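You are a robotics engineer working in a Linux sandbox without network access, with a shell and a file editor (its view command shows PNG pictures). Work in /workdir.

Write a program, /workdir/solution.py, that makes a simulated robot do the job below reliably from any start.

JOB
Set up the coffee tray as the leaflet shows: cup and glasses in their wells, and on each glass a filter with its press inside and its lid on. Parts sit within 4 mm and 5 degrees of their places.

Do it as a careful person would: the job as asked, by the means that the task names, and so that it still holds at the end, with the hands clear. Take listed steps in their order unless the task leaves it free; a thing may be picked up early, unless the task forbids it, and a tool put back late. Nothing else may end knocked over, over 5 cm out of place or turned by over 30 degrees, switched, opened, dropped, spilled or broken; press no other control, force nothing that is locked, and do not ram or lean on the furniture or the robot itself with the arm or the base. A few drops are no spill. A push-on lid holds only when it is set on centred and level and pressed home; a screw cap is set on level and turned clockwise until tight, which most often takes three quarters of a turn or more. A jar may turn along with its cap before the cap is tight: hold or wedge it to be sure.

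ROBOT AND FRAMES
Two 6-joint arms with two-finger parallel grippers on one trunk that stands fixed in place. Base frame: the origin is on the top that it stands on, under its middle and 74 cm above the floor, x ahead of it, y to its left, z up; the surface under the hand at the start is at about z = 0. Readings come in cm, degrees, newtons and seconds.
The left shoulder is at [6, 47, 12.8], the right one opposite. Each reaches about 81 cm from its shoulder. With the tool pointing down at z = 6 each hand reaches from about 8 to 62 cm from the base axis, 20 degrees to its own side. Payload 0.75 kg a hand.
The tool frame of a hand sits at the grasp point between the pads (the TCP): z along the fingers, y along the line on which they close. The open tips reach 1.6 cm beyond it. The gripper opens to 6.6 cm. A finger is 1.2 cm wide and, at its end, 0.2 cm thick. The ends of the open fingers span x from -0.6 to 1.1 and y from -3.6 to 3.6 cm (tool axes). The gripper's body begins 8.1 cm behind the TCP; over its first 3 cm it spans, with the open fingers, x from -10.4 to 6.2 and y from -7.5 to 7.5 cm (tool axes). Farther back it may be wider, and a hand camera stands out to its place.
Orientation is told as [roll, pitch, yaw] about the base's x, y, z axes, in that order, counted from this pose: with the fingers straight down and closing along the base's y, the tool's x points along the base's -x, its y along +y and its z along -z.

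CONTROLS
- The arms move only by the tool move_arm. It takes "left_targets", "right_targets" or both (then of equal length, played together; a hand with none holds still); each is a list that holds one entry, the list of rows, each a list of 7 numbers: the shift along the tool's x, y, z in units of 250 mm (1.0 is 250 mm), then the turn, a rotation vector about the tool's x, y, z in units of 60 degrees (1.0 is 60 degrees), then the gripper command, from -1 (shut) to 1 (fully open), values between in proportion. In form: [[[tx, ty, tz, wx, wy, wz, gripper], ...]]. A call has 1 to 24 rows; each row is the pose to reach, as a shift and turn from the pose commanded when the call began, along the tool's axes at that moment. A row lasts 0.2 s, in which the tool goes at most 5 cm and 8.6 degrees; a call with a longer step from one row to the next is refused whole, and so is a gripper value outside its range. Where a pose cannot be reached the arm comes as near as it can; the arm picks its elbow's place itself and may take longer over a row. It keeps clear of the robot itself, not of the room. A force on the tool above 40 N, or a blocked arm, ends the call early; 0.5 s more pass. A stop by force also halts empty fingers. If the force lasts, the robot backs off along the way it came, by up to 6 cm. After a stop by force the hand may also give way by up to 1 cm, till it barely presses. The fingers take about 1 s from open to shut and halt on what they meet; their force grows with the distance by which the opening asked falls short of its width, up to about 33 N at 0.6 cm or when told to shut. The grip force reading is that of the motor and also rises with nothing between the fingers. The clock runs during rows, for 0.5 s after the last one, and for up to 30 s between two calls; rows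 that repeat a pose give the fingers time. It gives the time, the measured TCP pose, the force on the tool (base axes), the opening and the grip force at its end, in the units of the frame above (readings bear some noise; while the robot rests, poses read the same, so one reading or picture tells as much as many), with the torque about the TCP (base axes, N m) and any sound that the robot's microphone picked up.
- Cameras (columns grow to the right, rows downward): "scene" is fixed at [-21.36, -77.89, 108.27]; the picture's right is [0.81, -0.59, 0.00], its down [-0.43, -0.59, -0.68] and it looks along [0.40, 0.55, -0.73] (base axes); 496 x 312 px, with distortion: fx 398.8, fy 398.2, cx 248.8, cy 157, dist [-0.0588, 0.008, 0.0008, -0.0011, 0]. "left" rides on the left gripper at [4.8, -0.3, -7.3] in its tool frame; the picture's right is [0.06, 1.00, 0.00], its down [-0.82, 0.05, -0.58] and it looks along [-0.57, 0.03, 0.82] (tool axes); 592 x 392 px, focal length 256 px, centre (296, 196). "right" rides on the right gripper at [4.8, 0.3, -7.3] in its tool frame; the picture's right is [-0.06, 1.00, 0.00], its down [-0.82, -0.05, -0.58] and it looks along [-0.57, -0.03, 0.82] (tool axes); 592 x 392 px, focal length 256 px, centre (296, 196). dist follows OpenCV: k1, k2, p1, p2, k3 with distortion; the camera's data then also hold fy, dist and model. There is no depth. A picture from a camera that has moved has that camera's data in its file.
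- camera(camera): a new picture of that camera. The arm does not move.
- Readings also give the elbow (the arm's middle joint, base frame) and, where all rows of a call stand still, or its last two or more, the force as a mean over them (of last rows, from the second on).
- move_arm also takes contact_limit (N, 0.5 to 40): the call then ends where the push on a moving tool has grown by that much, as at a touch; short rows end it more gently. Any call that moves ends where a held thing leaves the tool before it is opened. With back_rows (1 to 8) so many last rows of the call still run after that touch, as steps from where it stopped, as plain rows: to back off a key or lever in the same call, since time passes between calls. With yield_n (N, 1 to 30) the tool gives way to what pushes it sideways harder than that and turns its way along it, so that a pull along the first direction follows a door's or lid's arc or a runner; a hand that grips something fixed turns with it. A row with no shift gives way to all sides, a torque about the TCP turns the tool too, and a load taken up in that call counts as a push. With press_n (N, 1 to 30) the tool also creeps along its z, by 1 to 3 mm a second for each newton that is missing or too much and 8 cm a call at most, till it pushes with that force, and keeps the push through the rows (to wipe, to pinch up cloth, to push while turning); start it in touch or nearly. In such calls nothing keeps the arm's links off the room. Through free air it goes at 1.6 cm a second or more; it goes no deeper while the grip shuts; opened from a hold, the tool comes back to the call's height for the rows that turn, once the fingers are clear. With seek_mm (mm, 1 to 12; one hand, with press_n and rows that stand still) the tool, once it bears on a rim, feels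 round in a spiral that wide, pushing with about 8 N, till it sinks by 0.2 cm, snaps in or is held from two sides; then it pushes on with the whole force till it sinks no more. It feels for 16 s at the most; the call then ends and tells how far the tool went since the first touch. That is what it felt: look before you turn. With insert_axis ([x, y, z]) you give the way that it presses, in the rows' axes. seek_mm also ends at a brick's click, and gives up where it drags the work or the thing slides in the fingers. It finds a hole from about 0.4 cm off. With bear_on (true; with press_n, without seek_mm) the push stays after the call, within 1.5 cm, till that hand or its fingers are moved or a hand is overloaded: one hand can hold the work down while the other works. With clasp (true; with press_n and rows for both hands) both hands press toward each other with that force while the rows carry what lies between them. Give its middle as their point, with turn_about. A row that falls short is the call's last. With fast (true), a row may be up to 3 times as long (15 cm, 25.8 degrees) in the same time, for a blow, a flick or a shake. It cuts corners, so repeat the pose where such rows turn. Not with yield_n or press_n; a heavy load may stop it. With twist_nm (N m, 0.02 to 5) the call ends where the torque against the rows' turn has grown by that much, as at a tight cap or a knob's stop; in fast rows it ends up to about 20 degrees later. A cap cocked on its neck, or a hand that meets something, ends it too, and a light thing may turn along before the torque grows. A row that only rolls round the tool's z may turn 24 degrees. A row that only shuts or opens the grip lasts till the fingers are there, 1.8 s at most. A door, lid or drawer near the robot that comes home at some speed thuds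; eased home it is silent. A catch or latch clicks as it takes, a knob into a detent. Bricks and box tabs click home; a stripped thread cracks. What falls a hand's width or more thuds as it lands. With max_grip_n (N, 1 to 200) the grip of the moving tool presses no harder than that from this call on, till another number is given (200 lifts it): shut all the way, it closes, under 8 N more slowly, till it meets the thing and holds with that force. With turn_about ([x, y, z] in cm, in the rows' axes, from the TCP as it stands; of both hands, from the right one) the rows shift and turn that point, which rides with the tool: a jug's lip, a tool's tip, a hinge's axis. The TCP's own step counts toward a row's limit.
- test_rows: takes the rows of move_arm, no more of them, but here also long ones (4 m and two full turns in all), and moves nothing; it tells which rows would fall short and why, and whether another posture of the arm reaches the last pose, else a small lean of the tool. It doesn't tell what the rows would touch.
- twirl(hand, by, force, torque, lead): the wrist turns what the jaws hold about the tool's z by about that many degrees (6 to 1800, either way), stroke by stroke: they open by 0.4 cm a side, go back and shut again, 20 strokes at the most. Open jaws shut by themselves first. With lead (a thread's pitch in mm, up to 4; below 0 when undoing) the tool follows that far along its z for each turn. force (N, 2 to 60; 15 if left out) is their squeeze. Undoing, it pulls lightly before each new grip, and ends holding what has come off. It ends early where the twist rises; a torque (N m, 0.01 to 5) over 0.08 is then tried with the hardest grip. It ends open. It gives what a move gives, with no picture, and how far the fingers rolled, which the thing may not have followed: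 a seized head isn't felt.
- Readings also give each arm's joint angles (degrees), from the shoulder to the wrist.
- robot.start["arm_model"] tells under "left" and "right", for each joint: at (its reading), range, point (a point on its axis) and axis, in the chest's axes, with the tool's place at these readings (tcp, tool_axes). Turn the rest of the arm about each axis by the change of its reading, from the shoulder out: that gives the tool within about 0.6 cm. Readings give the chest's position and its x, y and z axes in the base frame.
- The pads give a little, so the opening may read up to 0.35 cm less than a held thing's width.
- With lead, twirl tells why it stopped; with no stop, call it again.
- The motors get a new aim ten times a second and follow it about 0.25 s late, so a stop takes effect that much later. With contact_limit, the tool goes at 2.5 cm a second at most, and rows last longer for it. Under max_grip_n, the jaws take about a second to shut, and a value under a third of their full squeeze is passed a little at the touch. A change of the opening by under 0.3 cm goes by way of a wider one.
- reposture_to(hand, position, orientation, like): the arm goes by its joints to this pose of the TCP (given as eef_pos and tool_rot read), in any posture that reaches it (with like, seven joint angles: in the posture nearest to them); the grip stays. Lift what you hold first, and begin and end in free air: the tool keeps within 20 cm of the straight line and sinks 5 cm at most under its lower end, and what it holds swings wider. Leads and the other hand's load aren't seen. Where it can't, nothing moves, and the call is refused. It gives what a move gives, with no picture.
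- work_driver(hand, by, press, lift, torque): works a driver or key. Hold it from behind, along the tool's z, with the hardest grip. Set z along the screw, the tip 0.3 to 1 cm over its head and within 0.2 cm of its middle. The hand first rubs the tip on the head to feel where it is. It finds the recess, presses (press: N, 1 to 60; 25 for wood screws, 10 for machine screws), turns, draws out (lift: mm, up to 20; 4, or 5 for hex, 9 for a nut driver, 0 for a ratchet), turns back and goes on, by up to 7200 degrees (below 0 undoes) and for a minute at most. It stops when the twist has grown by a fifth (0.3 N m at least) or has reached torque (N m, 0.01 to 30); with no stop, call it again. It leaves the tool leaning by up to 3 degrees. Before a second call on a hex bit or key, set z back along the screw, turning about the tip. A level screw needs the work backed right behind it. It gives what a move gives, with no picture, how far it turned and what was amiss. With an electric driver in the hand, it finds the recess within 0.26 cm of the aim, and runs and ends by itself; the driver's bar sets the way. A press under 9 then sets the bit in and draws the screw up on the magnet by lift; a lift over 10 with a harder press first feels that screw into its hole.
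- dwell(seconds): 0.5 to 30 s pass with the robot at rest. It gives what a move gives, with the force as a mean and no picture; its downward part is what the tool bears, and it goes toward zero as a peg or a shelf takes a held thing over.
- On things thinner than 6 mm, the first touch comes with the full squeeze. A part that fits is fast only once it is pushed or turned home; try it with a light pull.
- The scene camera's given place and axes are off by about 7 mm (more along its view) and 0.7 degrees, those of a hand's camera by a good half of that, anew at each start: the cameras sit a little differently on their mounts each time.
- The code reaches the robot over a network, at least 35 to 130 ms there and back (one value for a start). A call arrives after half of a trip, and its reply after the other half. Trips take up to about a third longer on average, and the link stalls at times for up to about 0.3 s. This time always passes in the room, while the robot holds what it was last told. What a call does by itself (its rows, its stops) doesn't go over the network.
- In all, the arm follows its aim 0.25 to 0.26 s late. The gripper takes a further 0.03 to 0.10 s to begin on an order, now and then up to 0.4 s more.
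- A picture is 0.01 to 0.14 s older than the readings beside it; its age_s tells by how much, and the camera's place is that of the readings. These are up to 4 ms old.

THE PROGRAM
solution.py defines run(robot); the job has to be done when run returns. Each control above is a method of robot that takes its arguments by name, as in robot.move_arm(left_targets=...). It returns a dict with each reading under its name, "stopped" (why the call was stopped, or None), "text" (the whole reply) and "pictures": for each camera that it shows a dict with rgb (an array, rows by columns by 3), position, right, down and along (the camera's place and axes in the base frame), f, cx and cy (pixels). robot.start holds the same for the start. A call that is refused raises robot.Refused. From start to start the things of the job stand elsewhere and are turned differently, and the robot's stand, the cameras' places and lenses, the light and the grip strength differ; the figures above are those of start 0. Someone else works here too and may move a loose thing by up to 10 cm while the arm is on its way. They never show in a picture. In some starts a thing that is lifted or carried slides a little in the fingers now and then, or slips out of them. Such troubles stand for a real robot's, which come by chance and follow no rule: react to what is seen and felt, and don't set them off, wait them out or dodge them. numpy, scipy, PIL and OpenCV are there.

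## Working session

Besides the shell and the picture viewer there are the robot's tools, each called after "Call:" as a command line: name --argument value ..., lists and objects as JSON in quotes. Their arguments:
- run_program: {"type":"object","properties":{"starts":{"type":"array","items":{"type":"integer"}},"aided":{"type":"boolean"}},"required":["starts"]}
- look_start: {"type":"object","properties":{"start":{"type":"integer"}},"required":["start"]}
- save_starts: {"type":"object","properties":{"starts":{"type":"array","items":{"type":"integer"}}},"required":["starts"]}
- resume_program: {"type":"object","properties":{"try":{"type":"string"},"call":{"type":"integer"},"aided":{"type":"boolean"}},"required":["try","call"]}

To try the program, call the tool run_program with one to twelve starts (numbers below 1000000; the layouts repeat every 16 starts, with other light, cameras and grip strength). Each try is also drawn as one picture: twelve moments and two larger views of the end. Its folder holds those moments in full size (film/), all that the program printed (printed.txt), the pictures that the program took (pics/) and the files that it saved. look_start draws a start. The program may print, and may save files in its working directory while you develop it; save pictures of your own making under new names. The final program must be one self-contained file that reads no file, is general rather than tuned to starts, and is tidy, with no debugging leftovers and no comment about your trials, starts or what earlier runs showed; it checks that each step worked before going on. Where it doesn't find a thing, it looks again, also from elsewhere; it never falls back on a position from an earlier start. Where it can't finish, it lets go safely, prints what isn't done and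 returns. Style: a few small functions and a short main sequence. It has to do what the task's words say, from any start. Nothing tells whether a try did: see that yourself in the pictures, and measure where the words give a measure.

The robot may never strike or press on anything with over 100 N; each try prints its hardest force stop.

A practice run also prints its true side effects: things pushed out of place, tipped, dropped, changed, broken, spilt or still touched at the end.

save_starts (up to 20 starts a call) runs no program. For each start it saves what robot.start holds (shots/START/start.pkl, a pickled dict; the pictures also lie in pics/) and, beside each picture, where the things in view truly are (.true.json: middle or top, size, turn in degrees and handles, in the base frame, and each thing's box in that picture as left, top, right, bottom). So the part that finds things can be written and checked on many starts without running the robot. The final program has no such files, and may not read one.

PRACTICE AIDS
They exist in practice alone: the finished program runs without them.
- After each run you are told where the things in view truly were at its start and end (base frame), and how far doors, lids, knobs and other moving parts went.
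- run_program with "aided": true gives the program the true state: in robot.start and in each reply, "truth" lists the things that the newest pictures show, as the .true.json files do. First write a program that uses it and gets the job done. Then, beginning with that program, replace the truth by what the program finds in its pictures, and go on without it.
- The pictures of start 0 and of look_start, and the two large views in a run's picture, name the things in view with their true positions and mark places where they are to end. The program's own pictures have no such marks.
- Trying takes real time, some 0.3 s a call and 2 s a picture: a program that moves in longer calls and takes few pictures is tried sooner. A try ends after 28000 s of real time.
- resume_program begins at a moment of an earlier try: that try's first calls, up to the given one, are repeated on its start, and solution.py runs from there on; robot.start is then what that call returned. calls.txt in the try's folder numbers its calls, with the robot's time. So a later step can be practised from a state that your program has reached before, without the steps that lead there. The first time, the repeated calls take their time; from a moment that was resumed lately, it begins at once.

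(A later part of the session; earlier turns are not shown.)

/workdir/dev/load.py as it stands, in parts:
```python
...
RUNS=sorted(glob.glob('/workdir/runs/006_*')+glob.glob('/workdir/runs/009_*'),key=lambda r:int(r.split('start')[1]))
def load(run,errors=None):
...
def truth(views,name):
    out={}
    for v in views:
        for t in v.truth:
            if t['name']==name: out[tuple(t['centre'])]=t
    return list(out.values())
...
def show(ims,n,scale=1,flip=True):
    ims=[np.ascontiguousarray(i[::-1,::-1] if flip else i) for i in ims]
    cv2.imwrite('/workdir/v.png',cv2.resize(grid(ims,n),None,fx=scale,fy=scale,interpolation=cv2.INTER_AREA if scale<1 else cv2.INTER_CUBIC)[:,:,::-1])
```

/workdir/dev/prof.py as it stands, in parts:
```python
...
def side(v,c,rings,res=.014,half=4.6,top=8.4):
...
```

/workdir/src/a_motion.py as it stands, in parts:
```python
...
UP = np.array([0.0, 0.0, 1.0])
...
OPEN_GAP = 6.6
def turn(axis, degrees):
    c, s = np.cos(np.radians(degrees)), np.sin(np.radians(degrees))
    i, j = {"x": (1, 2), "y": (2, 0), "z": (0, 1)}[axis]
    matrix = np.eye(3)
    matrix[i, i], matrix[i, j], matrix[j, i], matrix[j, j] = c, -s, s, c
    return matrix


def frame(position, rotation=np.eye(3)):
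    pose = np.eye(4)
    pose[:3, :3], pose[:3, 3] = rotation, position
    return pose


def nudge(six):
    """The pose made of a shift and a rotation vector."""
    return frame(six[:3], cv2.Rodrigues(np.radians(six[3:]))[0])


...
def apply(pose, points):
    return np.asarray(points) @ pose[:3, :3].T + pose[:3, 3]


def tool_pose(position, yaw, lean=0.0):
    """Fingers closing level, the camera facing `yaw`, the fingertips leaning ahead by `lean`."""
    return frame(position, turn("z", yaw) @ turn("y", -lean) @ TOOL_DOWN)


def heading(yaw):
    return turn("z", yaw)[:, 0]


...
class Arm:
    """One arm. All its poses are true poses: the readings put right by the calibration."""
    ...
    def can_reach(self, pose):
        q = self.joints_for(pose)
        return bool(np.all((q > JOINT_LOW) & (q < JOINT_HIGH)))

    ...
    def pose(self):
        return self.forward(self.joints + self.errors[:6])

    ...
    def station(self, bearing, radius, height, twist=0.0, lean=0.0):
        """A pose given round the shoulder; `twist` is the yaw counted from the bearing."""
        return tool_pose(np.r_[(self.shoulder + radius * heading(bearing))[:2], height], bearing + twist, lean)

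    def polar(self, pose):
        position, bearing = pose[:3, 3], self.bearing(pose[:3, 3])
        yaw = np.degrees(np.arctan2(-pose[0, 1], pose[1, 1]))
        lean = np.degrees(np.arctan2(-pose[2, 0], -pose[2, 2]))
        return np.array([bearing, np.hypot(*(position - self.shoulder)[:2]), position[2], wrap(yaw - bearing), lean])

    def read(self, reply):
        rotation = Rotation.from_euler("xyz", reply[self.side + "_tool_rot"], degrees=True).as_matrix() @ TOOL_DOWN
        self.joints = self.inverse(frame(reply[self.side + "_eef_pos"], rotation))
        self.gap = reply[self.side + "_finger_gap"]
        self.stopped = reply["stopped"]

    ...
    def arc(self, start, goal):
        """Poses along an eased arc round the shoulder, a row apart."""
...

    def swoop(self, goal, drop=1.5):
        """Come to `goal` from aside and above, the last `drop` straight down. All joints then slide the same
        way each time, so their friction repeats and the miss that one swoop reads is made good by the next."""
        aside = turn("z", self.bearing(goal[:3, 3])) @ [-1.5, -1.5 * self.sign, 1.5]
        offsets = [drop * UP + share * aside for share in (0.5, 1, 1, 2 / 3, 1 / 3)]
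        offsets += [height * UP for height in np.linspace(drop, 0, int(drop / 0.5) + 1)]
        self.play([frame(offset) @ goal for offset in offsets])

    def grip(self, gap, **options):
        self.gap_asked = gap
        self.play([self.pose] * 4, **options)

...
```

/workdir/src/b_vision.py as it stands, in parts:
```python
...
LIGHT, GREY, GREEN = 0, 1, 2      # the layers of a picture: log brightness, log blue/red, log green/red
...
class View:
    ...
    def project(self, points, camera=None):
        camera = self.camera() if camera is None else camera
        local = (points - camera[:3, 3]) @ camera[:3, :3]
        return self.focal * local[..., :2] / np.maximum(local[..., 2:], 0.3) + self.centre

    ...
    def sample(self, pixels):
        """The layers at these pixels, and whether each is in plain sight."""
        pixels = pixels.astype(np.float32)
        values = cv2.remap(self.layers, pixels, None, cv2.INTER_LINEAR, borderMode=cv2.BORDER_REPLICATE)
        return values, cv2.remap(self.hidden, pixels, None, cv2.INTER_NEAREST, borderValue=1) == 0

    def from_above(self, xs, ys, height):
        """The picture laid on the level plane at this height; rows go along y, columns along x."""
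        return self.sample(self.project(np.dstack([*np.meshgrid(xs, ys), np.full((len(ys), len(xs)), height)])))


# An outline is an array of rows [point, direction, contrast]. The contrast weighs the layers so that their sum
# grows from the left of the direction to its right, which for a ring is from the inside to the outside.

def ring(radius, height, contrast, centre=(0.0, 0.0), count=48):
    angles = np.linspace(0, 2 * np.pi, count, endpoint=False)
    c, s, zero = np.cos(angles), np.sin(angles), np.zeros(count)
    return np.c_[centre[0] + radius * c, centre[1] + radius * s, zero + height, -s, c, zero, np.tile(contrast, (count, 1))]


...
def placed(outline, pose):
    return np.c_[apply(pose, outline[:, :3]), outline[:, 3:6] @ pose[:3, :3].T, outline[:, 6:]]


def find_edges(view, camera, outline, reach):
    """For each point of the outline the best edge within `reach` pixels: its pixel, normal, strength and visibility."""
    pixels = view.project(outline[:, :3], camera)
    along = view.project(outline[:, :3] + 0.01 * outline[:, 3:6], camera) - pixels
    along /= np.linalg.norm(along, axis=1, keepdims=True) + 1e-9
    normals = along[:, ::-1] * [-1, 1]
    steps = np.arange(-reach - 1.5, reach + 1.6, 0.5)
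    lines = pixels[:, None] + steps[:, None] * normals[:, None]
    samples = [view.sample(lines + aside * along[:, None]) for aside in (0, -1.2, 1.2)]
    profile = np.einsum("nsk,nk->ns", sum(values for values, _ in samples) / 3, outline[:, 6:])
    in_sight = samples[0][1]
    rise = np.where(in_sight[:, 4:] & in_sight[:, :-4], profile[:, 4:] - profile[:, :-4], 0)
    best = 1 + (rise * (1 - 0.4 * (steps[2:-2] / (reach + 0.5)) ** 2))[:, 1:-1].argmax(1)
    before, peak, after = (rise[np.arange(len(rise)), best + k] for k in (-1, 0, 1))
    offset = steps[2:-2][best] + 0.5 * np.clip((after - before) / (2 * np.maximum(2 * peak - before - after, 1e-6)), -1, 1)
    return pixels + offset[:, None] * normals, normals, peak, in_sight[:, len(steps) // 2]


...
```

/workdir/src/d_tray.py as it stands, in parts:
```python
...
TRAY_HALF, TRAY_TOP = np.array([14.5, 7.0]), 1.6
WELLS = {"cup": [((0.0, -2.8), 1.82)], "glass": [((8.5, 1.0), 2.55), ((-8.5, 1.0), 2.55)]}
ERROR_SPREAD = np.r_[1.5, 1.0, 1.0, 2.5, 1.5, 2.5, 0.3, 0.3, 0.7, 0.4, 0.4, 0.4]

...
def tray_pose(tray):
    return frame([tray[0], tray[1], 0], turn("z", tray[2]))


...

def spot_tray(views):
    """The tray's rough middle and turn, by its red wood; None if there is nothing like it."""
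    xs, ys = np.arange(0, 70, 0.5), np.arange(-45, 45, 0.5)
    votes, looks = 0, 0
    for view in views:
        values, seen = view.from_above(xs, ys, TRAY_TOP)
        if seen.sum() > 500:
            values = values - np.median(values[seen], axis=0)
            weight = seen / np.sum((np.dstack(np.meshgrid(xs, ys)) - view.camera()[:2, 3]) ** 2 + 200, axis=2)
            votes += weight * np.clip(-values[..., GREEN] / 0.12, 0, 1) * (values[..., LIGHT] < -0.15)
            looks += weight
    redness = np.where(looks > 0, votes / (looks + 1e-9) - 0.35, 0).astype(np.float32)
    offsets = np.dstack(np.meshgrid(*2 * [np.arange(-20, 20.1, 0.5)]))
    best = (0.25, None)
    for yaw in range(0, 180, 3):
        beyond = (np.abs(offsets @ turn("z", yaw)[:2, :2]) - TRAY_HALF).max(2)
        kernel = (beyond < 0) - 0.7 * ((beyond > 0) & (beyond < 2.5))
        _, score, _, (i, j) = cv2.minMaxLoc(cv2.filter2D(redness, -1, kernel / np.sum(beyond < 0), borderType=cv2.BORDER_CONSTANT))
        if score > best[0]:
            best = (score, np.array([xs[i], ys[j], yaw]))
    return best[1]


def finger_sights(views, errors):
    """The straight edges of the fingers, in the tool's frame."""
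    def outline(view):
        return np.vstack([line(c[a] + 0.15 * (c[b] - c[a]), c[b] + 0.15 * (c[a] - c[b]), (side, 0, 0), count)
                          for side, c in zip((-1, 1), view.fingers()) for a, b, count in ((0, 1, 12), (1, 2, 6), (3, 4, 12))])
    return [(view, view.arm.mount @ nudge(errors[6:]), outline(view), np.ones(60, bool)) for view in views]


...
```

```bash
cd /workdir && cat > src/c_parts.py <<'E'


# ---------------------------------------------------------------- the parts

ALL, FAR, NEAR = 0, -1, 1         # the half of a ring that shows as an edge, seen from the camera
METAL, DARK, MILK = (0.0, -0.6, 0.0), (0.35, 0.0, 0.0), (-0.9, 0.0, -1.2)      # contrasts of edges
STEEL = ((-0.45, 0.2, 0.06), (1.0, 0.8, 0.3))                                   # a range of colour, less the table's


class Shape:
    """A round part. profile: (height, radius); rings: (radius, height, contrast, half); colours: (radius, height,
    range); it is gripped at the height `hold`, where it is `width` wide."""

    def __init__(self, profile, rings, colours, hold, width, opaque=True):
        self.profile, self.rings, self.colours = np.array(profile), rings, colours
        self.hold, self.width, self.opaque = hold, width, opaque
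        self.height, self.radius = self.profile.max(axis=0)
        outlines = [ring(*spec[:3], count=int(16 + 12 * spec[0])) for spec in rings]
        self.outline = np.vstack(outlines)
        self.halves = np.repeat([spec[3] for spec in rings], list(map(len, outlines)))
        self.hull = np.vstack([ring(radius, height, METAL, count=12)[:, :3] for height, radius in profile])

    def covers(self, eye, points):
        """Which of these points the part hides from the eye; both are in the part's own frame."""
        levels = np.arange(0.05, self.height, 0.15)
        share = (levels - points[:, 2:]) / (eye[2] - points[:, 2:])
        crossing = points[:, None, :2] + share[..., None] * (eye[:2] - points[:, None, :2])
        inside = np.linalg.norm(crossing, axis=2) < np.interp(levels, *self.profile.T) - 0.02
        return self.opaque & np.any(inside & (levels > points[:, 2:] + 0.2), axis=1)

    def sight(self, view, camera, pose):
        eye, points = apply(np.linalg.inv(pose), camera[:3, 3]), self.outline[:, :3]
        towards = np.sum((eye - points) * np.cross(self.outline[:, 3:6], UP), axis=1)
        return view, camera, placed(self.outline, pose), (self.halves * towards >= 0) & ~self.covers(eye, points)

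    def fit(self, view, pose, spread, reaches):
        """The pose near this one that suits the view best; `spread` bounds its shift and its tilt about the grip."""
        camera, pivot = view.camera(), frame(self.hold * UP)
        facing = self.sight(view, camera, pose)[3]

        def moved(x):
            return pose @ pivot @ nudge(np.r_[x, 0, 0, 0][:6]) @ np.linalg.inv(pivot)
        return moved(fit(lambda x: [(view, camera, placed(self.outline, moved(x)), facing)],
                         np.zeros(len(spread)), spread, reaches)[0])

    def clearness(self, view, pose):
        """From 0 to 1, how plainly the view shows the part's edges at this pose; 0 if most are out of sight."""
        _, camera, outline, facing = self.sight(view, view.camera(), pose)
        pixels, normals = trace(view, camera, outline)
        values, seen = view.sample(pixels[:, None] + np.array([[-1.3], [1.3]]) * normals[:, None])
        rise = np.clip(np.sum((values[:, 1] - values[:, 0]) * outline[:, 6:], axis=1) / 0.15, -1, 1)
        seen = facing & seen.all(axis=1)
        groups = [seen & np.all(outline[:, 6:] == contrast, axis=1) for contrast in {spec[2] for spec in self.rings}]
        scores = [max(rise[group].sum() / (group.sum() + 1), 0) for group in groups]
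        return np.prod(scores) ** (1 / len(scores)) * (seen.sum() > 0.45 * facing.sum())

    def coloured(self, view, pose):
        for radius, height, (low, high) in self.colours:
            points = ring(radius, height, METAL, count=24)[:, :3]
            values, seen = view.sample(view.project(apply(pose, points))[None])
            seen = seen[0] & ~self.covers(apply(np.linalg.inv(pose), view.camera()[:3, 3]), points)
            colour = np.median(values[0][seen], axis=0) - view.table_colour() if seen.any() else np.inf
            if not np.all((colour > low) & (colour < high)):
                return False
        return True

    def candidates(self, view, height):
        """Places at this height where the view shows rings like the part's."""
        step, camera = 0.2, view.camera()
        xs, ys = (value + np.arange(-28, 28, step) for value in camera[:2, 3] + camera[:2, 2] * (camera[2, 3] - height))
        offsets, score = np.meshgrid(*2 * [np.arange(-23, 24) * step]), 0
        for radius, level, contrast, _ in self.rings:
            values, seen = view.from_above(xs, ys, height + level)
            layer = cv2.GaussianBlur(values @ np.float32(contrast), (0, 0), 0.7)
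            slopes = [cv2.Sobel(layer, -1, *order) / 4 for order in ((1, 0), (0, 1))]
            weight = cv2.erode(seen.astype(np.uint8), np.ones((5, 5))) / np.hypot(np.hypot(*slopes), 0.08)
            band = np.exp(-((np.hypot(*offsets) - radius) / step) ** 2)
            for slope, offset in zip(slopes, offsets):
                score += cv2.filter2D(slope * weight, -1, band * offset / radius / band.sum()) / len(self.rings)
        peaks = np.argwhere((score >= cv2.dilate(score, np.ones((21, 21)))) & (score > 0.2))
        return [np.array([xs[i], ys[j], height]) for j, i in sorted(peaks, key=lambda peak: -score[tuple(peak)])[:4]]

    def spot(self, view, height=0.0):
        """The parts of this shape that stand at this height in the view, as (clearness, position)."""
        poses = [self.fit(view, frame(place), [1, 1, 0.25], (5, 3, 2)) for place in self.candidates(view, height)]
        found = [(self.clearness(view, pose), pose[:3, 3]) for pose in poses if self.coloured(view, pose)]
        return [(clearness, position) for clearness, position in found if clearness > 0.3]


SHAPES = {
    "cup": Shape([(0, 1.7), (0.8, 1.7), (2.0, 2.4), (4.4, 2.5)],
                 [(2.49, 4.3, (0, 0, -0.6), ALL), (2.2, 4.4, DARK, ALL)],
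                 [(1.2, 4.4, ((-2.0, 0.3, 0.3), (0.1, 1.0, 0.8)))], hold=2.8, width=4.85),
    "glass": Shape([(0, 2.45), (7.8, 3.0)],
                   [(3.01, 7.76, (0, -1.2, 0), ALL), (2.28, 2.46, MILK, FAR), (2.21, 1.0, MILK, NEAR)],
                   [(1.2, 2.45, ((-0.1, 0.12, 0.06), (0.7, 0.48, 0.2)))], hold=5.3, width=5.65, opaque=False),
    "filter": Shape([(0, 2.4), (0.8, 2.4), (0.9, 4.15), (1.05, 4.15), (1.1, 2.57), (5.8, 2.57)],
                    [(2.36, 5.75, DARK, ALL), (4.2, 1.04, METAL, ALL)],
                    [(1.2, 5.8, ((-3.0, -0.2, -0.2), (-0.6, 0.8, 0.3))), (3.5, 1.0, STEEL)], hold=3.3, width=5.15),
    "press": Shape([(0, 2.2), (0.35, 2.2), (0.4, 0.33), (2.3, 0.33), (2.35, 0.58), (3.7, 0.58)],
                   [(2.25, 0.3, METAL, FAR), (2.24, 0.09, METAL, NEAR), (0.56, 3.62, (-0.3, -0.4, 0), FAR)],
                   [(1.4, 0.4, STEEL)], hold=2.85, width=1.15),
    "lid": Shape([(0, 2.95), (0.85, 2.95), (0.9, 2.35), (1.8, 1.9), (1.85, 0.7), (3.3, 0.7)],
                 [(2.98, 0.8, METAL, FAR), (2.92, 0.02, METAL, NEAR), (0.67, 3.18, DARK, FAR), (0.63, 2.13, DARK, NEAR)],
                 [(0.25, 3.3, ((-3.0, 0.0, -0.1), (-0.1, 0.8, 0.3))), (1.4, 1.85, STEEL)], hold=2.5, width=1.45),
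}
COUNTS = {"cup": 1, "glass": 2, "filter": 2, "press": 2, "lid": 2}      # in the leaflet's order


class Part:
    def __init__(self, kind, position):
        self.kind, self.shape, self.position, self.seat = kind, SHAPES[kind], np.array(position, float), None


def find_parts(views, known=()):
    """The parts on the table that the views agree on best, besides the known ones."""
    sightings = []
    for view in views:
        for kind, shape in SHAPES.items():
            for clearness, position in shape.spot(view):
                distance = np.linalg.norm(view.camera()[:3, 3] - position)
                if distance < 52 and -5 < position[0] < 70 and abs(position[1]) < 62:
                    sightings.append((kind, position, clearness ** 3 * min(1, 35 / distance) ** 3))
    guesses = []
    for kind, position, _ in sightings:
        near = [(other, weight) for same, other, weight in sightings if same == kind and np.hypot(*(other - position)[:2]) < 2]
        places, weights = map(np.array, zip(*near))
        guesses.append((weights.sum(), Part(kind, weights @ places / weights.sum() * [1, 1, 0])))
    parts = list(known)
    for support, part in sorted(guesses, key=lambda guess: -guess[0]):
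        apart = all(np.hypot(*(part.position - other.position)[:2]) > part.shape.radius + other.shape.radius for other in parts)
        if support > 0.12 and apart and sum(other.kind == part.kind for other in parts) < COUNTS[part.kind]:
            parts.append(part); part.support = support
    return parts
E
python3 - <<'E'
s=open('/workdir/src/b_vision.py').read()
s=s.replace('''def find_edges(view, camera, outline, reach):
    """For each point of the outline the best edge within `reach` pixels: its pixel, normal, strength and visibility."""
    pixels = view.project(outline[:, :3], camera)
    along = view.project(outline[:, :3] + 0.01 * outline[:, 3:6], camera) - pixels
    along /= np.linalg.norm(along, axis=1, keepdims=True) + 1e-9
    normals = along[:, ::-1] * [-1, 1]
''','''def trace(view, camera, outline):
    """The outline's pixels and its normals in the picture."""
    pixels = view.project(outline[:, :3], camera)
    along = view.project(outline[:, :3] + 0.01 * outline[:, 3:6], camera) - pixels
    return pixels, along[:, ::-1] * [-1, 1] / (np.linalg.norm(along, axis=1, keepdims=True) + 1e-9)


def find_edges(view, camera, outline, reach):
    """For each point of the outline the best edge within `reach` pixels: its pixel, normal, strength and visibility."""
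    pixels, normals = trace(view, camera, outline)
    along = normals[:, ::-1] * [1, -1]
''')
s=s.replace('''np.full((len(ys), len(xs)), height)])))
''','''np.full((len(ys), len(xs)), height)])))

    def table_colour(self):
        values, seen = self.from_above(np.arange(0.0, 60), np.arange(-55.0, 55), 0)
        return np.median(values[seen], axis=0) if seen.any() else np.zeros(3)
''')
open('/workdir/src/b_vision.py','w').write(s)
s=open('/workdir/src/d_tray.py').read()
a=s.index('def spot_tray'); b=s.index('def finger_sights')
s=s[:a]+'''def spot_box(views, height, shade, kernel, yaws):
    """The place (x, y, yaw) on the table where `kernel` best matches the views' mean `shade`; None if none does."""
    xs, ys = np.arange(0, 80, 0.5), np.arange(-50, 50, 0.5)
    votes, looks = 0, 0
    for view in views:
        values, seen = view.from_above(xs, ys, height)
        weight = seen / np.sum((np.dstack(np.meshgrid(xs, ys)) - view.camera()[:2, 3]) ** 2 + 200, axis=2) ** 2
        votes += weight * np.clip(shade(values - view.table_colour()), 0, 1)
        looks += weight
    mean = np.where(looks > 0, votes / (looks + 1e-15) - 0.35, 0).astype(np.float32)
    offsets = np.dstack(np.meshgrid(*2 * [np.arange(-28, 28.1, 0.5)]))
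    best = (0.25, None)
    for yaw in yaws:
        weights = kernel(offsets @ turn("z", yaw)[:2, :2])
        scores = cv2.filter2D(mean, -1, weights / weights[weights > 0].sum(), borderType=cv2.BORDER_CONSTANT)
        _, score, _, (i, j) = cv2.minMaxLoc(scores)
        if score > best[0]:
            best = (score, np.array([xs[i], ys[j], yaw]))
    return best[1]


def spot_tray(views):
    """The tray's rough middle and turn, by its red wood."""
    def kernel(points):
        beyond = (np.abs(points) - TRAY_HALF).max(axis=2)
        return (beyond < 0) - 0.7 * ((beyond > 0) & (beyond < 2.5))
    return spot_box(views, TRAY_TOP, lambda colour: -colour[..., GREEN] / 0.12 * (colour[..., LIGHT] < -0.15),
                    kernel, range(0, 180, 3))


def spot_leaflet(views):
    """The middle of the leaflet's front foot and the way it leans, by its white paper."""
    def kernel(points):
        depth, aside = points[..., 0], np.abs(points[..., 1]) - LEAFLET_HALF
        return 1.0 * ((aside < 0) & (depth > 0) & (depth < 3)) - ((aside < 3) & (depth > -3) & (depth < 2) & ((aside > 0) | (depth < 0)))
    return spot_box(views, 0, lambda colour: colour[..., GREY] / 0.25 * (colour[..., LIGHT] > -0.3), kernel, range(-40, 41, 2))


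'''+s[b:]
s=s.replace('''ERROR_SPREAD =''','''LEAFLET_HALF, LEAFLET_LEAN = 21.0, 27.0
ERROR_SPREAD =''')
open('/workdir/src/d_tray.py','w').write(s)
E
cat > dev/t7.py <<'E'
exec(open('dev/load.py').read())
ERR=pickle.load(open('dev/err2.pkl','rb'))
KIND={'coffee glass':'glass','coffee filter':'filter','filter press':'press','filter lid':'lid','green tea cup':'cup'}
for r in RUNS:
    arms,views=load(r,ERR[r]); t0=time.time(); vs=[v for v in views if v.tag!='hover']
    T=[(KIND[n],np.array(t['centre'][:2])) for n in KIND for t in truth(views,n)]
    parts=find_parts(vs); L=truth(views,'leaflet')[0]; l=spot_leaflet(vs); foot=np.array(L['centre'])-9.65*heading(L['yaw']+90)
    tr=truth(views,'coffee tray')[0]
    print(r[-2:],len(parts),' '.join('%s%.1f/%.1f'%(p.kind[0],min(np.hypot(*(q-p.position[:2])) for k,q in T if k==p.kind),p.support) for p in parts),'| leaflet',None if l is None else l-[*foot[:2],L['yaw']+90],[np.round(spot_tray([v for v in vs if v.arm is a and v.tag=='survey'])-[*tr['centre'][:2],tr['yaw']%180]) for a in arms.values()],'%.0f'%(time.time()-t0))
E
python3 dev/t7.py
```

```text
Traceback (most recent call last):
  File "/workdir/dev/t7.py", line 7, in <module>
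    parts=find_parts(vs); L=truth(views,'leaflet')[0]; l=spot_leaflet(vs); foot=np.array(L['centre'])-9.65*heading(L['yaw']+90)
  File "/workdir/src/c_parts.py", line 120, in find_parts
    for clearness, position in shape.spot(view):
                               ~~~~~~~~~~^^^^^^
  File "/workdir/src/c_parts.py", line 86, in spot
    found = [(self.clearness(view, pose), pose[:3, 3]) for pose in poses if self.coloured(view, pose)]
                                                                            ~~~~~~~~~~~~~^^^^^^^^^^^^
  File "/workdir/src/c_parts.py", line 63, in coloured
    if not np.all((colour > low) & (colour < high)):
                   ^^^^^^^^^^^^
TypeError: '>' not supported between instances of 'float' and 'tuple'
```

```bash
cd /workdir && python3 - <<'E'
s=open('/workdir/src/c_parts.py').read()
s=s.replace("view.table_colour() if seen.any() else np.inf","view.table_colour() if seen.any() else np.full(3, np.inf)")
open('/workdir/src/c_parts.py','w').write(s)
E
python3 dev/t7.py
```

```text
t0 9 f0.7/6.2 f0.8/4.9 l1.1/2.9 c0.6/2.6 p0.8/1.8 l0.9/1.5 p1.4/1.4 g0.8/1.0 g0.9/0.9 | leaflet [ 0.38 -1.52 -1.  ] [array([ 0., -0., -3.]), array([ 0., -1., -3.])] 13
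t1 9 f0.2/4.7 p0.0/3.7 l0.2/2.9 f0.1/2.7 c0.2/2.5 p0.1/1.8 g0.2/1.7 l0.1/1.4 g0.2/0.8 | leaflet [ 0.21  0.46 -1.  ] [array([-0.,  0., -1.]), array([-0., -0., -1.])] 13
t2 9 f0.8/6.2 p0.3/5.2 f0.4/3.7 l0.3/3.0 c0.9/2.5 p0.8/1.7 g0.7/1.7 l0.6/1.4 g0.3/1.4 | leaflet [-0.16 -0.29 -3.  ] [array([-0.,  0.,  0.]), array([-1.,  0.,  0.])] 12
t3 9 f0.2/4.6 f0.1/2.3 l0.2/2.2 p0.4/1.7 g0.3/1.4 p0.2/1.3 l0.2/0.9 g0.2/0.9 c0.2/0.7 | leaflet [-0.17  0.81 -1.  ] [array([ 0., -0.,  0.]), array([ 0., -0.,  0.])] 13
t4 9 f0.8/2.7 l0.5/2.3 f0.7/2.3 c0.5/2.2 p0.7/1.9 p0.7/1.7 l0.6/1.4 g0.5/1.1 g1.0/0.4 | leaflet [ 0.15 -1.    0.  ] [array([-0., -0., -1.]), array([-0., -1., -1.])] 13
t5 9 l0.1/3.8 p0.1/3.5 f0.1/3.4 l0.4/2.8 c0.1/2.8 f0.2/2.0 p0.2/1.4 g0.1/1.3 g0.1/1.0 | leaflet [ 0.23 -0.13  0.  ] [array([-0.,  0.,  1.]), array([-0., -0.,  1.])] 14
t6 9 p0.2/6.2 f0.5/4.4 f0.2/3.6 l0.2/2.9 l0.4/2.4 g0.4/1.8 g0.3/1.8 p0.5/1.3 c0.1/0.9 | leaflet [-0.05  0.33  1.  ] [array([-0.,  0.,  1.]), array([-0.,  0.,  1.])] 13
t7 9 p0.3/5.5 c0.4/4.3 f0.4/3.0 f0.6/2.8 g0.4/2.7 l0.2/2.3 l0.5/2.2 g0.4/1.8 p0.4/1.1 | leaflet [-0.49  0.04  1.  ] [array([-0.,  0., -1.]), array([-1., -0.,  2.])] 13
t8 9 f0.2/3.3 f1.3/3.0 p0.6/2.7 l1.4/2.3 l0.1/1.9 c1.0/1.8 p1.3/1.4 g0.7/1.0 g0.9/0.5 | leaflet [ 0.84  0.36  2.  ] [array([ 0.,  0.,  3.]), array([ 0.,  0.,  3.])] 13
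t9 9 p0.4/5.2 p0.2/4.8 c0.3/3.4 l0.3/3.2 f0.2/2.5 f0.4/2.5 l0.5/2.0 g0.2/0.8 g0.8/0.8 | leaflet [ 0.45  0.5   0.  ] [array([ 0.,  0.,  2.]), array([ 0.,  0., -1.])] 13
10 9 f0.6/4.4 p0.5/3.5 l0.5/3.2 f0.3/3.0 c0.4/2.7 l0.4/1.9 g0.4/1.5 g0.8/0.8 p0.6/0.6 | leaflet [22.01 47.94 -5.  ] [array([ 0.,  0.,  1.]), array([-0., -0.,  1.])] 14
11 9 f0.8/4.0 f0.4/3.4 l0.7/2.3 l0.5/2.0 g0.5/1.4 p0.8/1.1 g1.0/1.1 c0.4/0.7 p0.7/0.6 | leaflet [-0.26  0.46  2.  ] [array([-0.,  1.,  2.]), array([-0.,  0.,  2.])] 15
12 9 f0.3/5.0 l0.4/4.4 p0.4/3.7 f0.2/3.0 c0.2/2.6 l0.3/1.9 g0.4/1.1 p0.4/1.0 g0.3/0.5 | leaflet [ 0.61  0.66  1.  ] [array([ 0.,  0.,  0.]), array([ 0.,  0.,  0.])] 14
13 9 f0.6/7.1 l0.9/3.4 f0.8/2.3 p0.7/1.6 p0.9/1.3 c0.6/1.1 g0.7/0.9 l0.6/0.9 g1.0/0.5 | leaflet [ 0.83  0.73  0.  ] [array([ 0.,  0.,  0.]), array([-0., -0.,  0.])] 14
15 9 p0.6/4.9 f0.3/4.6 c0.3/3.5 f0.4/2.5 l0.2/2.3 l0.4/2.2 p0.6/2.0 g0.7/1.6 g0.7/0.4 | leaflet [ 0.05 -0.47  1.  ] [array([-0., -0.,  2.]), array([-1., -1., -1.])] 13
```

```bash
cd /workdir && cat > /tmp/a.py <<'E'
exec(open('dev/load.py').read())
ERR=pickle.load(open('dev/err2.pkl','rb')); ims=[]
for r in [RUNS[i] for i in (10,2,9,13,14,0)]:
    arms,views=load(r,ERR[r]); vs=[v for v in views if v.tag!='hover']
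    xs, ys = np.arange(0, 80, 0.25), np.arange(-50, 50, 0.25); votes=looks=rgb=0
    for view in vs:
        values, seen = view.from_above(xs, ys, 0); c=values-view.table_colour()
        weight = seen / np.sum((np.dstack(np.meshgrid(xs, ys)) - view.camera()[:2, 3]) ** 2 + 200, axis=2) ** 2
        votes += weight * np.clip(c[...,GREY]/.25*(c[...,LIGHT]>-.3), 0, 1); looks+=weight
        rgb=rgb+weight[...,None]*cv2.remap(view.rgb,view.project(np.dstack([*np.meshgrid(xs, ys), np.zeros((len(ys), len(xs)))])).astype(np.float32),None,1)
    ims.append(np.vstack([np.uint8(np.dstack(3*[255*votes/(looks+1e-15)])),np.uint8(rgb/(looks[...,None]+1e-15))]))
show(ims,6,1,False)
E
python3 /tmp/a.py
```

```text
(no output)
```

View /workdir/v.png

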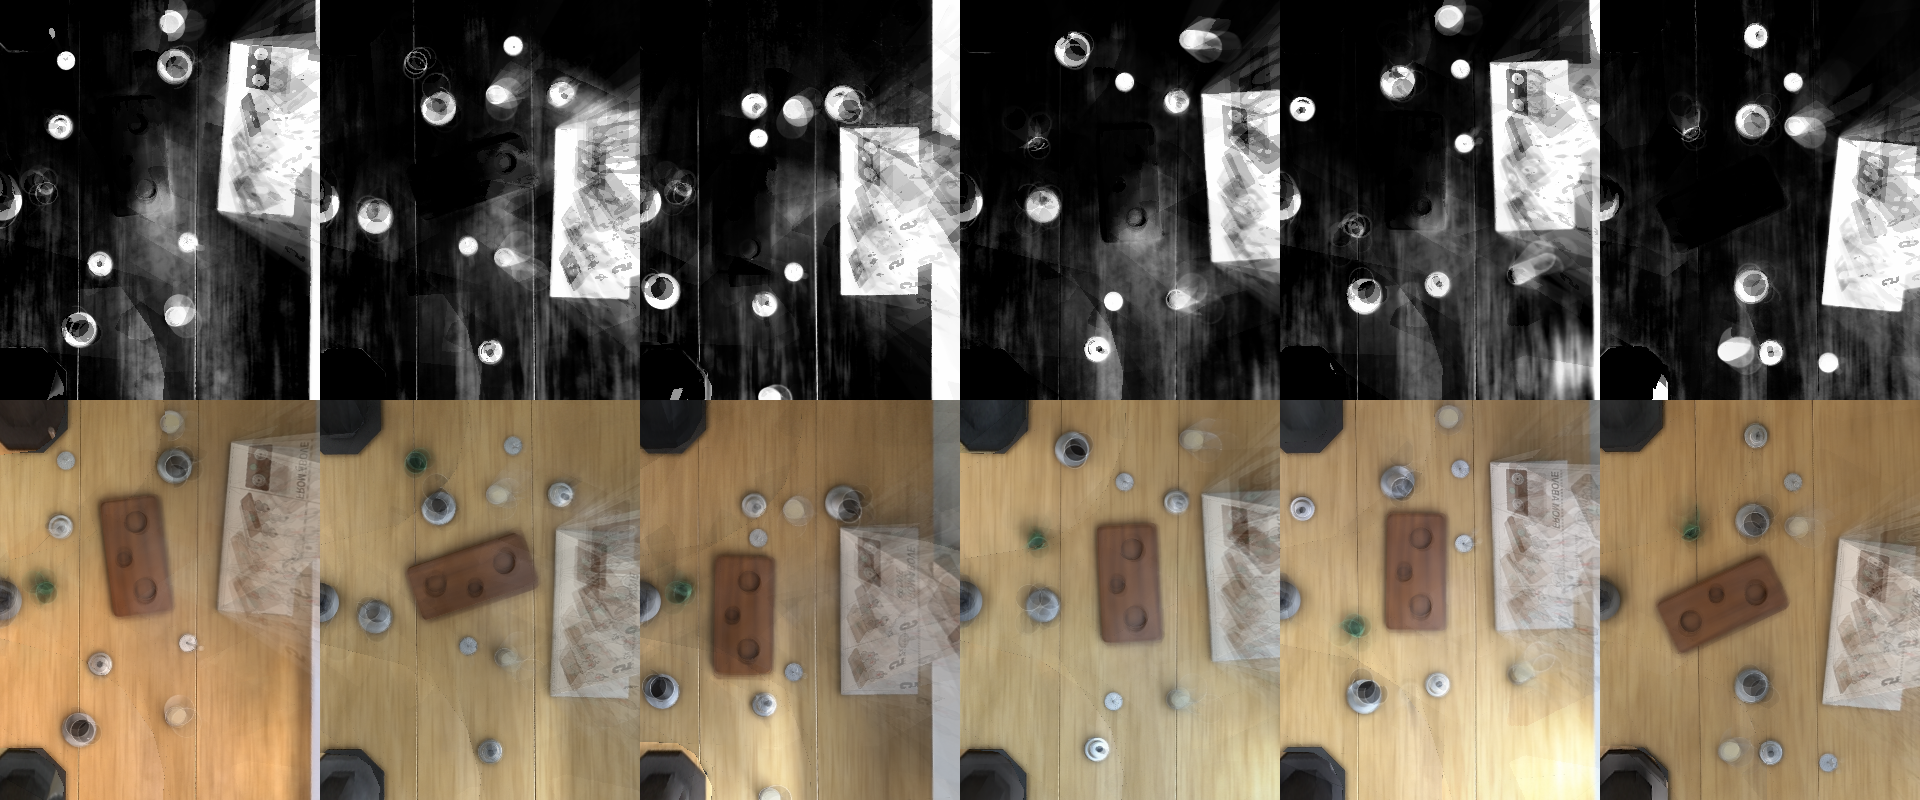

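```bash
cd /workdir && python3 - <<'E'
s=open('/workdir/src/d_tray.py').read()
s=s.replace("return 1.0 * ((aside < 0) & (depth > 0) & (depth < 3)) - ((aside < 3) & (depth > -3) & (depth < 2) & ((aside > 0) | (depth < 0)))",
"return np.sign(depth) * (np.abs(depth) < 3) * (aside < 0) - 2.5 * (np.abs(depth - 1) < 2) * (aside > 0) * (aside < 3)")
s=s.replace("cv2.BORDER_CONSTANT","cv2.BORDER_REPLICATE")
open('/workdir/src/d_tray.py','w').write(s)
E
cat > /tmp/a.py <<'E'
exec(open('dev/load.py').read())
ERR=pickle.load(open('dev/err2.pkl','rb')); ims=[]
for r in RUNS:
    arms,views=load(r,ERR[r]); vs=[v for v in views if v.tag!='hover']
    L=truth(views,'leaflet')[0]; l=spot_leaflet(vs); foot=np.array(L['centre'])-9.65*heading(L['yaw']+90)
    print(r[-2:],l-[*foot[:2],L['yaw']+90],end='; ')
E
python3 /tmp/a.py
cat > src/e_room.py <<'E'


# ---------------------------------------------------------------- room to move

GRIP_POINT = np.array([0.3, 0.0, 1.2])        # where a part's axis passes between the fingertips
WELL_FLOOR = 0.9
RAIL = [[x, y, z] for x in (-3.5, 0, 3.5) for y in (-7.5, -4, 0, 4, 7.5) for z in (-8.1, -12)]
BRACKETS = [[x, y, z] for x, z in ((-10.4, -8.1), (-7, -8.1), (-10.4, -13), (7.5, -6.5), (7.5, -10)) for y in (-2.5, 2.5)]
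WRIST = [[x, y, z] for x, y in ((-4, 0), (4, 0), (0, -4), (0, 4)) for z in (-16, -21)]
MARGIN = 2.2


def hand_points(gap):
    finger = np.array([[-0.1, 0, 1.6], [0.9, 0, 1.6], [-1, 1.2, -1], [1.4, 1.2, -1], [-2, 2.5, -4], [3, 3.5, -4]]) + [0, gap / 2, 0]
    return np.vstack([finger, finger * [1, -1, 1], RAIL, BRACKETS, WRIST])


class Seat:
    """Where a part belongs: in a well of the tray, or on the part in the seat `under`. `rise` is the height of its
    foot over that of the part beneath, and `depth` how far it then is sunk."""

    def __init__(self, kind, under=None, well=None):
        self.kind, self.under, self.well, self.part = kind, under, well, None
        self.rise, self.depth = {"cup": (WELL_FLOOR, 0.7), "glass": (WELL_FLOOR, 0.7), "filter": (7.0, 0.8),
                                 "press": (2.0, 3.8), "lid": (5.1, 0.7)}[kind]


class Table:
    """What is known of the things on the table."""

    def __init__(self, arms):
        self.arms, self.parts, self.tray, self.leaflet = arms, [], None, None
        glasses = [Seat("glass", well=centre) for centre, _ in WELLS["glass"]]
        filters = [Seat("filter", glass) for glass in glasses]
        self.seats = [Seat("cup", well=WELLS["cup"][0][0])] + glasses + filters
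        self.seats += [Seat(kind, under) for kind in ("press", "lid") for under in filters]

    def place_of(self, seat):
        base = seat.under.part.position if seat.under else apply(tray_pose(self.tray), [*seat.well, 0])
        return base + seat.rise * UP

    def clearance(self, points, ignore=()):
        """The least distance from these points to the things on the table and to the robot's stands."""
        posts = [[0, 0, 4.6, 6], [-1, 0, 3, 60]] + [[*arm.shoulder[:2], 10.5, 8] for arm in self.arms]
        posts += [[*part.position[:2], radius, part.position[2] + height]
                  for part in self.parts if part not in ignore for height, radius in part.shape.profile[1:]]
        posts = np.array(posts)
        aside = np.hypot(points[:, :1] - posts[:, 0], points[:, 1:2] - posts[:, 1]) - posts[:, 2]
        gaps = [np.maximum(aside, points[:, 2:] - posts[:, 3]).min()]
        depth, along, height = apply(np.linalg.inv(tray_pose(self.leaflet)), points).T
        face = height * np.sin(np.radians(LEAFLET_LEAN)) - depth * np.cos(np.radians(LEAFLET_LEAN))
        return min(gaps + [np.maximum(np.abs(along) - LEAFLET_HALF, face).min()])

    def room(self, arm, poses, points, ignore=()):
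        """The clearance of these points of the hand over these poses; far below zero where one is out of reach."""
        if not all(map(arm.can_reach, poses)):
            return -100
        return self.clearance(np.vstack([apply(pose, points) for pose in poses]), ignore)

    def route(self, arm, start, goal, points, ignore=()):
        """The stops of the lowest way from start to goal that keeps clear of things, and its clearance."""
        wanted = min(MARGIN, self.room(arm, [start, goal], points, ignore) - 0.3)
        best = (-np.inf, [goal])
        for height, limit in [(0, 99)] + [(height, limit) for limit in (99, 46, 36) for height in range(9, 31, 3)]:
            stops = [start] + [raised(arm, end, height, limit) for end in (start, goal)] + [goal]
            stops = [b for a, b in zip(stops, stops[1:]) if not np.allclose(a, b)] or [goal]
            poses = [pose for a, b in zip([start] + stops, stops) for pose in arm.arc(a, b)]
            best = max(best, (self.room(arm, poses, points, ignore), stops), key=lambda way: way[0])
            if best[0] >= wanted:
                break
        return best[1], best[0]


def raised(arm, pose, height, limit):
    """The pose lifted to this height, and drawn in as far as `limit` and the arm's reach ask."""
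    bearing, radius, level, twist, lean = arm.polar(pose)
    if height <= level and radius <= limit:
        return pose
    for radius in np.arange(min(radius, limit), 20, -1.5):
        if arm.can_reach(arm.station(bearing, radius + 0.5, max(height, level), twist, lean)):
            break
    return arm.station(bearing, radius, max(height, level), twist, lean)


def lifted(pose, height):
    return frame(height * UP) @ pose


def grasp_pose(arm, shape, position, twist, lean):
    return tool_pose(position + shape.hold * UP, arm.bearing(position) + twist, lean) @ frame(-GRIP_POINT)


def best_twist(table, arm, part, position, lean, depth):
    """How to turn the hand to hold the part at this position, and the cost of that; infinite if it cannot."""
    shape, best = part.shape, (np.inf, None)
    ignore = [other for other in table.parts if other is part or np.hypot(*(other.position - position)[:2]) < 1.5]
    above = max(depth, shape.height - shape.hold) + 1.2
    for twist in (0, 15, -15, 30, -30, 50, -50, 70, -70):
        if abs(twist) / 15 >= best[0]:
            break
        pose = grasp_pose(arm, shape, position, twist, lean)
        poses = [pose, lifted(pose, above + 3), frame(arm.aside(pose)) @ lifted(pose, above)]
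        room = table.room(arm, poses, hand_points(min(shape.width + 2, OPEN_GAP)), ignore)
        if room > 0.4:
            best = min(best, (abs(twist) / 15 + 4 * max(2 - room, 0) ** 2, twist))
    return best


def plan_move(table, part, position, depth=0.0):
    """The best way to take the part to this position in one go: (cost, arm, lean, twist there, twist at the end)."""
    plans = [(np.inf, None, 0, 0, 0)]
    for arm in table.arms:
        for lean in (0, 8, 16, 24, 32):
            take, first = best_twist(table, arm, part, part.position, lean, part.seat.depth if part.seat else 0)
            if take < np.inf:
                put, last = best_twist(table, arm, part, position, lean, depth)
                reach = np.hypot(*(position - arm.shoulder)[:2]) + np.hypot(*(position - part.position)[:2])
                plans.append((take + put + (lean / 16) ** 2 + reach / 40, arm, lean, first, last))
    return min(plans, key=lambda plan: plan[0])
E
python3 - <<'E'
s=open('/workdir/src/a_motion.py').read()
s=s.replace('''        aside = turn("z", self.bearing(goal[:3, 3])) @ [-1.5, -1.5 * self.sign, 1.5]
        offsets = [drop * UP + share * aside for''','''        offsets = [drop * UP + share * self.aside(goal) for''')
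s=s.replace('''    def swoop(self''','''    def aside(self, goal):
        return turn("z", self.bearing(goal[:3, 3])) @ [-1.5, -1.5 * self.sign, 1.5]

    def swoop(self''')
open('/workdir/src/a_motion.py','w').write(s)
E
cat > dev/t8.py <<'E'
exec(open('dev/load.py').read())
import json
KIND={'coffee glass':'glass','coffee filter':'filter','filter press':'press','filter lid':'lid','green tea cup':'cup'}
def layout(n):
    st=pickle.load(open('shots/%d/start.pkl'%n,'rb')); rb=types.SimpleNamespace(start=st); T={}
    if n!=14:
        r=[r for r in RUNS if r.endswith('start%d'%n)][0]; log=pickle.load(open(r+'/log.pkl','rb'))
        for l in log[:90]:
            for t in l[2].get('truth',[]): T[t['name'],tuple(t['centre'])]=t
    else:
        for f in glob.glob('shots/14/pics/*.true.json'):
            j=json.load(open(f)); j=j if isinstance(j,list) else j['things']
            for t in j: T[t['name'],tuple(t['centre'])]=t
    tb=Table([Arm(rb,s) for s in ('left','right')])
    for t in T.values():
        if t['name'] in KIND and sum(p.kind==KIND[t['name']] for p in tb.parts)<COUNTS[KIND[t['name']]]: tb.parts.append(Part(KIND[t['name']],[*t['centre'][:2],0]))
        if t['name']=='leaflet': tb.leaflet=np.r_[(np.array(t['centre'])-9.65*heading(t['yaw']+90))[:2],t['yaw']+90]
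        if t['name']=='coffee tray': tb.tray=np.r_[t['centre'][:2],t['yaw']]
    return tb
if __name__=='__main__':
  for n in range(16):
    tb=layout(n); t0=time.time(); out=[]
    for kind in COUNTS:
        seats=[s for s in tb.seats if s.kind==kind]; parts=[p for p in tb.parts if p.kind==kind]
        if len(parts)<len(seats): out.append('missing'+kind); parts.append(Part(kind,[30,40,0]))
        c=lambda ps:sum(min(plan_move(tb,p,tb.place_of(s),s.depth)[0],50) for p,s in zip(ps,seats))
        for p,s in zip(min(parts,parts[::-1],key=c),seats):
            cost,arm,lean,a,b=plan_move(tb,p,tb.place_of(s),s.depth)
            out.append('%s:%s'%(kind[0],'%s%d/%d/%d'%(arm.side[0].upper(),lean,a,b)+('!%.0f'%cost if cost>8 else '') if arm else 'NONE'))
            p.position=tb.place_of(s); p.seat=s; s.part=p
    print(n,' '.join(out),'%.1f'%(time.time()-t0))
E
echo; python3 dev/t8.py
```

```text
t0 [ 0.38 -1.02 -1.  ]; t1 [ 0.21 -0.04 -1.  ]; t2 [-0.16 -0.29 -3.  ]; t3 [ 26.83 -43.69  -9.  ]; t4 [ 0.15 -1.    0.  ]; t5 [ 0.23 -0.13  0.  ]; t6 [-0.05  0.33  1.  ]; t7 [-0.49  0.04  1.  ]; t8 [ 0.84  0.36  2.  ]; t9 [ 0.45  0.5   0.  ]; 10 [22.01 68.44 -5.  ]; 11 [-0.26  0.46  2.  ]; 12 [ 24.61 -46.84   5.  ]; 13 [ 0.83  0.73  0.  ]; 15 [ 0.05 -0.47  1.  ]; 
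0 c:R0/0/0 g:R8/0/0 g:L0/0/0 f:R8/0/0 f:L0/0/0 p:R16/0/0 p:L0/0/0 l:R16/0/0 l:L0/0/0 0.4
1 c:R0/0/0 g:R0/0/0 g:L0/0/0 f:R0/0/0 f:L0/0/0 p:R16/0/0 p:L0/0/0 l:R0/0/0 l:L0/0/0 0.5
2 c:R0/0/0 g:L8/0/0 g:R0/0/0 f:R0/0/0 f:R8/0/0 p:L16/0/0 p:R8/0/0 l:L16/0/0 l:R8/0/0 0.4
3 c:L8/0/0 g:L0/0/0 g:R0/0/0 f:L0/0/0 f:R8/0/0 p:L8/0/0 p:R16/0/0 l:L0/0/0 l:R16/0/0 0.5
4 c:R0/0/0 g:R0/0/0 g:L8/0/0 f:R0/0/0 f:L16/0/0 p:R0/0/0 p:L16/0/0 l:R0/0/0 l:L16/0/0 0.6
5 c:L0/0/0 g:R0/0/0 g:L0/0/0 f:R8/0/0 f:L0/0/0 p:L32/-50/0!10 p:L0/0/0 l:R8/0/0 l:L0/0/0 0.7
6 c:R0/0/0 g:R0/0/0 g:L0/0/0 f:R0/0/0 f:L0/0/0 p:L24/0/0 p:L16/0/0 l:R0/0/0 l:L0/0/0 0.6
7 c:L0/0/0 g:R0/0/0 g:L0/0/0 f:R0/0/0 f:L0/0/0 p:R16/0/0 p:L0/0/0 l:R0/0/0 l:L0/0/0 0.4
8 c:R0/0/0 g:R0/0/0 g:L0/15/0 f:R0/0/0 f:L0/0/0 p:R0/0/0 p:L0/0/0 l:R0/0/0 l:L0/0/0!9 0.4
9 c:R0/0/0 g:R0/0/0 g:L0/0/0 f:R8/-15/0 f:L0/0/0 p:R8/0/0 p:L0/0/0 l:R0/0/0 l:L0/0/0 0.4
10 c:R0/0/0 g:R0/0/0 g:L8/0/0 f:R0/0/0 f:L16/-50/0 p:R0/0/0 p:L16/0/0 l:R0/0/0 l:L16/0/0 0.4
11 c:R0/0/0 g:R0/0/0 g:L0/0/0 f:R0/0/0 f:L0/0/0 p:R0/0/0 p:L8/0/0 l:R0/-15/0 l:L8/0/0 0.5
12 c:R0/0/0 g:L16/0/0 g:R0/0/0 f:L0/0/0 f:R0/0/0 p:L0/0/0 p:R0/0/0 l:L0/0/0 l:R0/0/0 0.4
13 c:R0/0/0 g:R0/0/0 g:L8/0/0 f:R0/0/0 f:L16/0/0 p:R0/0/0 p:L16/0/0 l:R0/0/0 l:L16/0/0 0.4
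14 c:L16/0/0 g:R16/0/0 g:L0/0/0 f:R24/0/0 f:L0/0/0 p:R24/0/0 p:L0/0/0 l:R24/0/0 l:L0/0/0 0.5
15 c:R0/0/0 g:R0/0/0 g:L16/0/0 f:R0/0/0 f:L0/0/0 p:R0/0/0 p:R16/0/0 l:R0/0/0 l:L8/0/0 0.4
```

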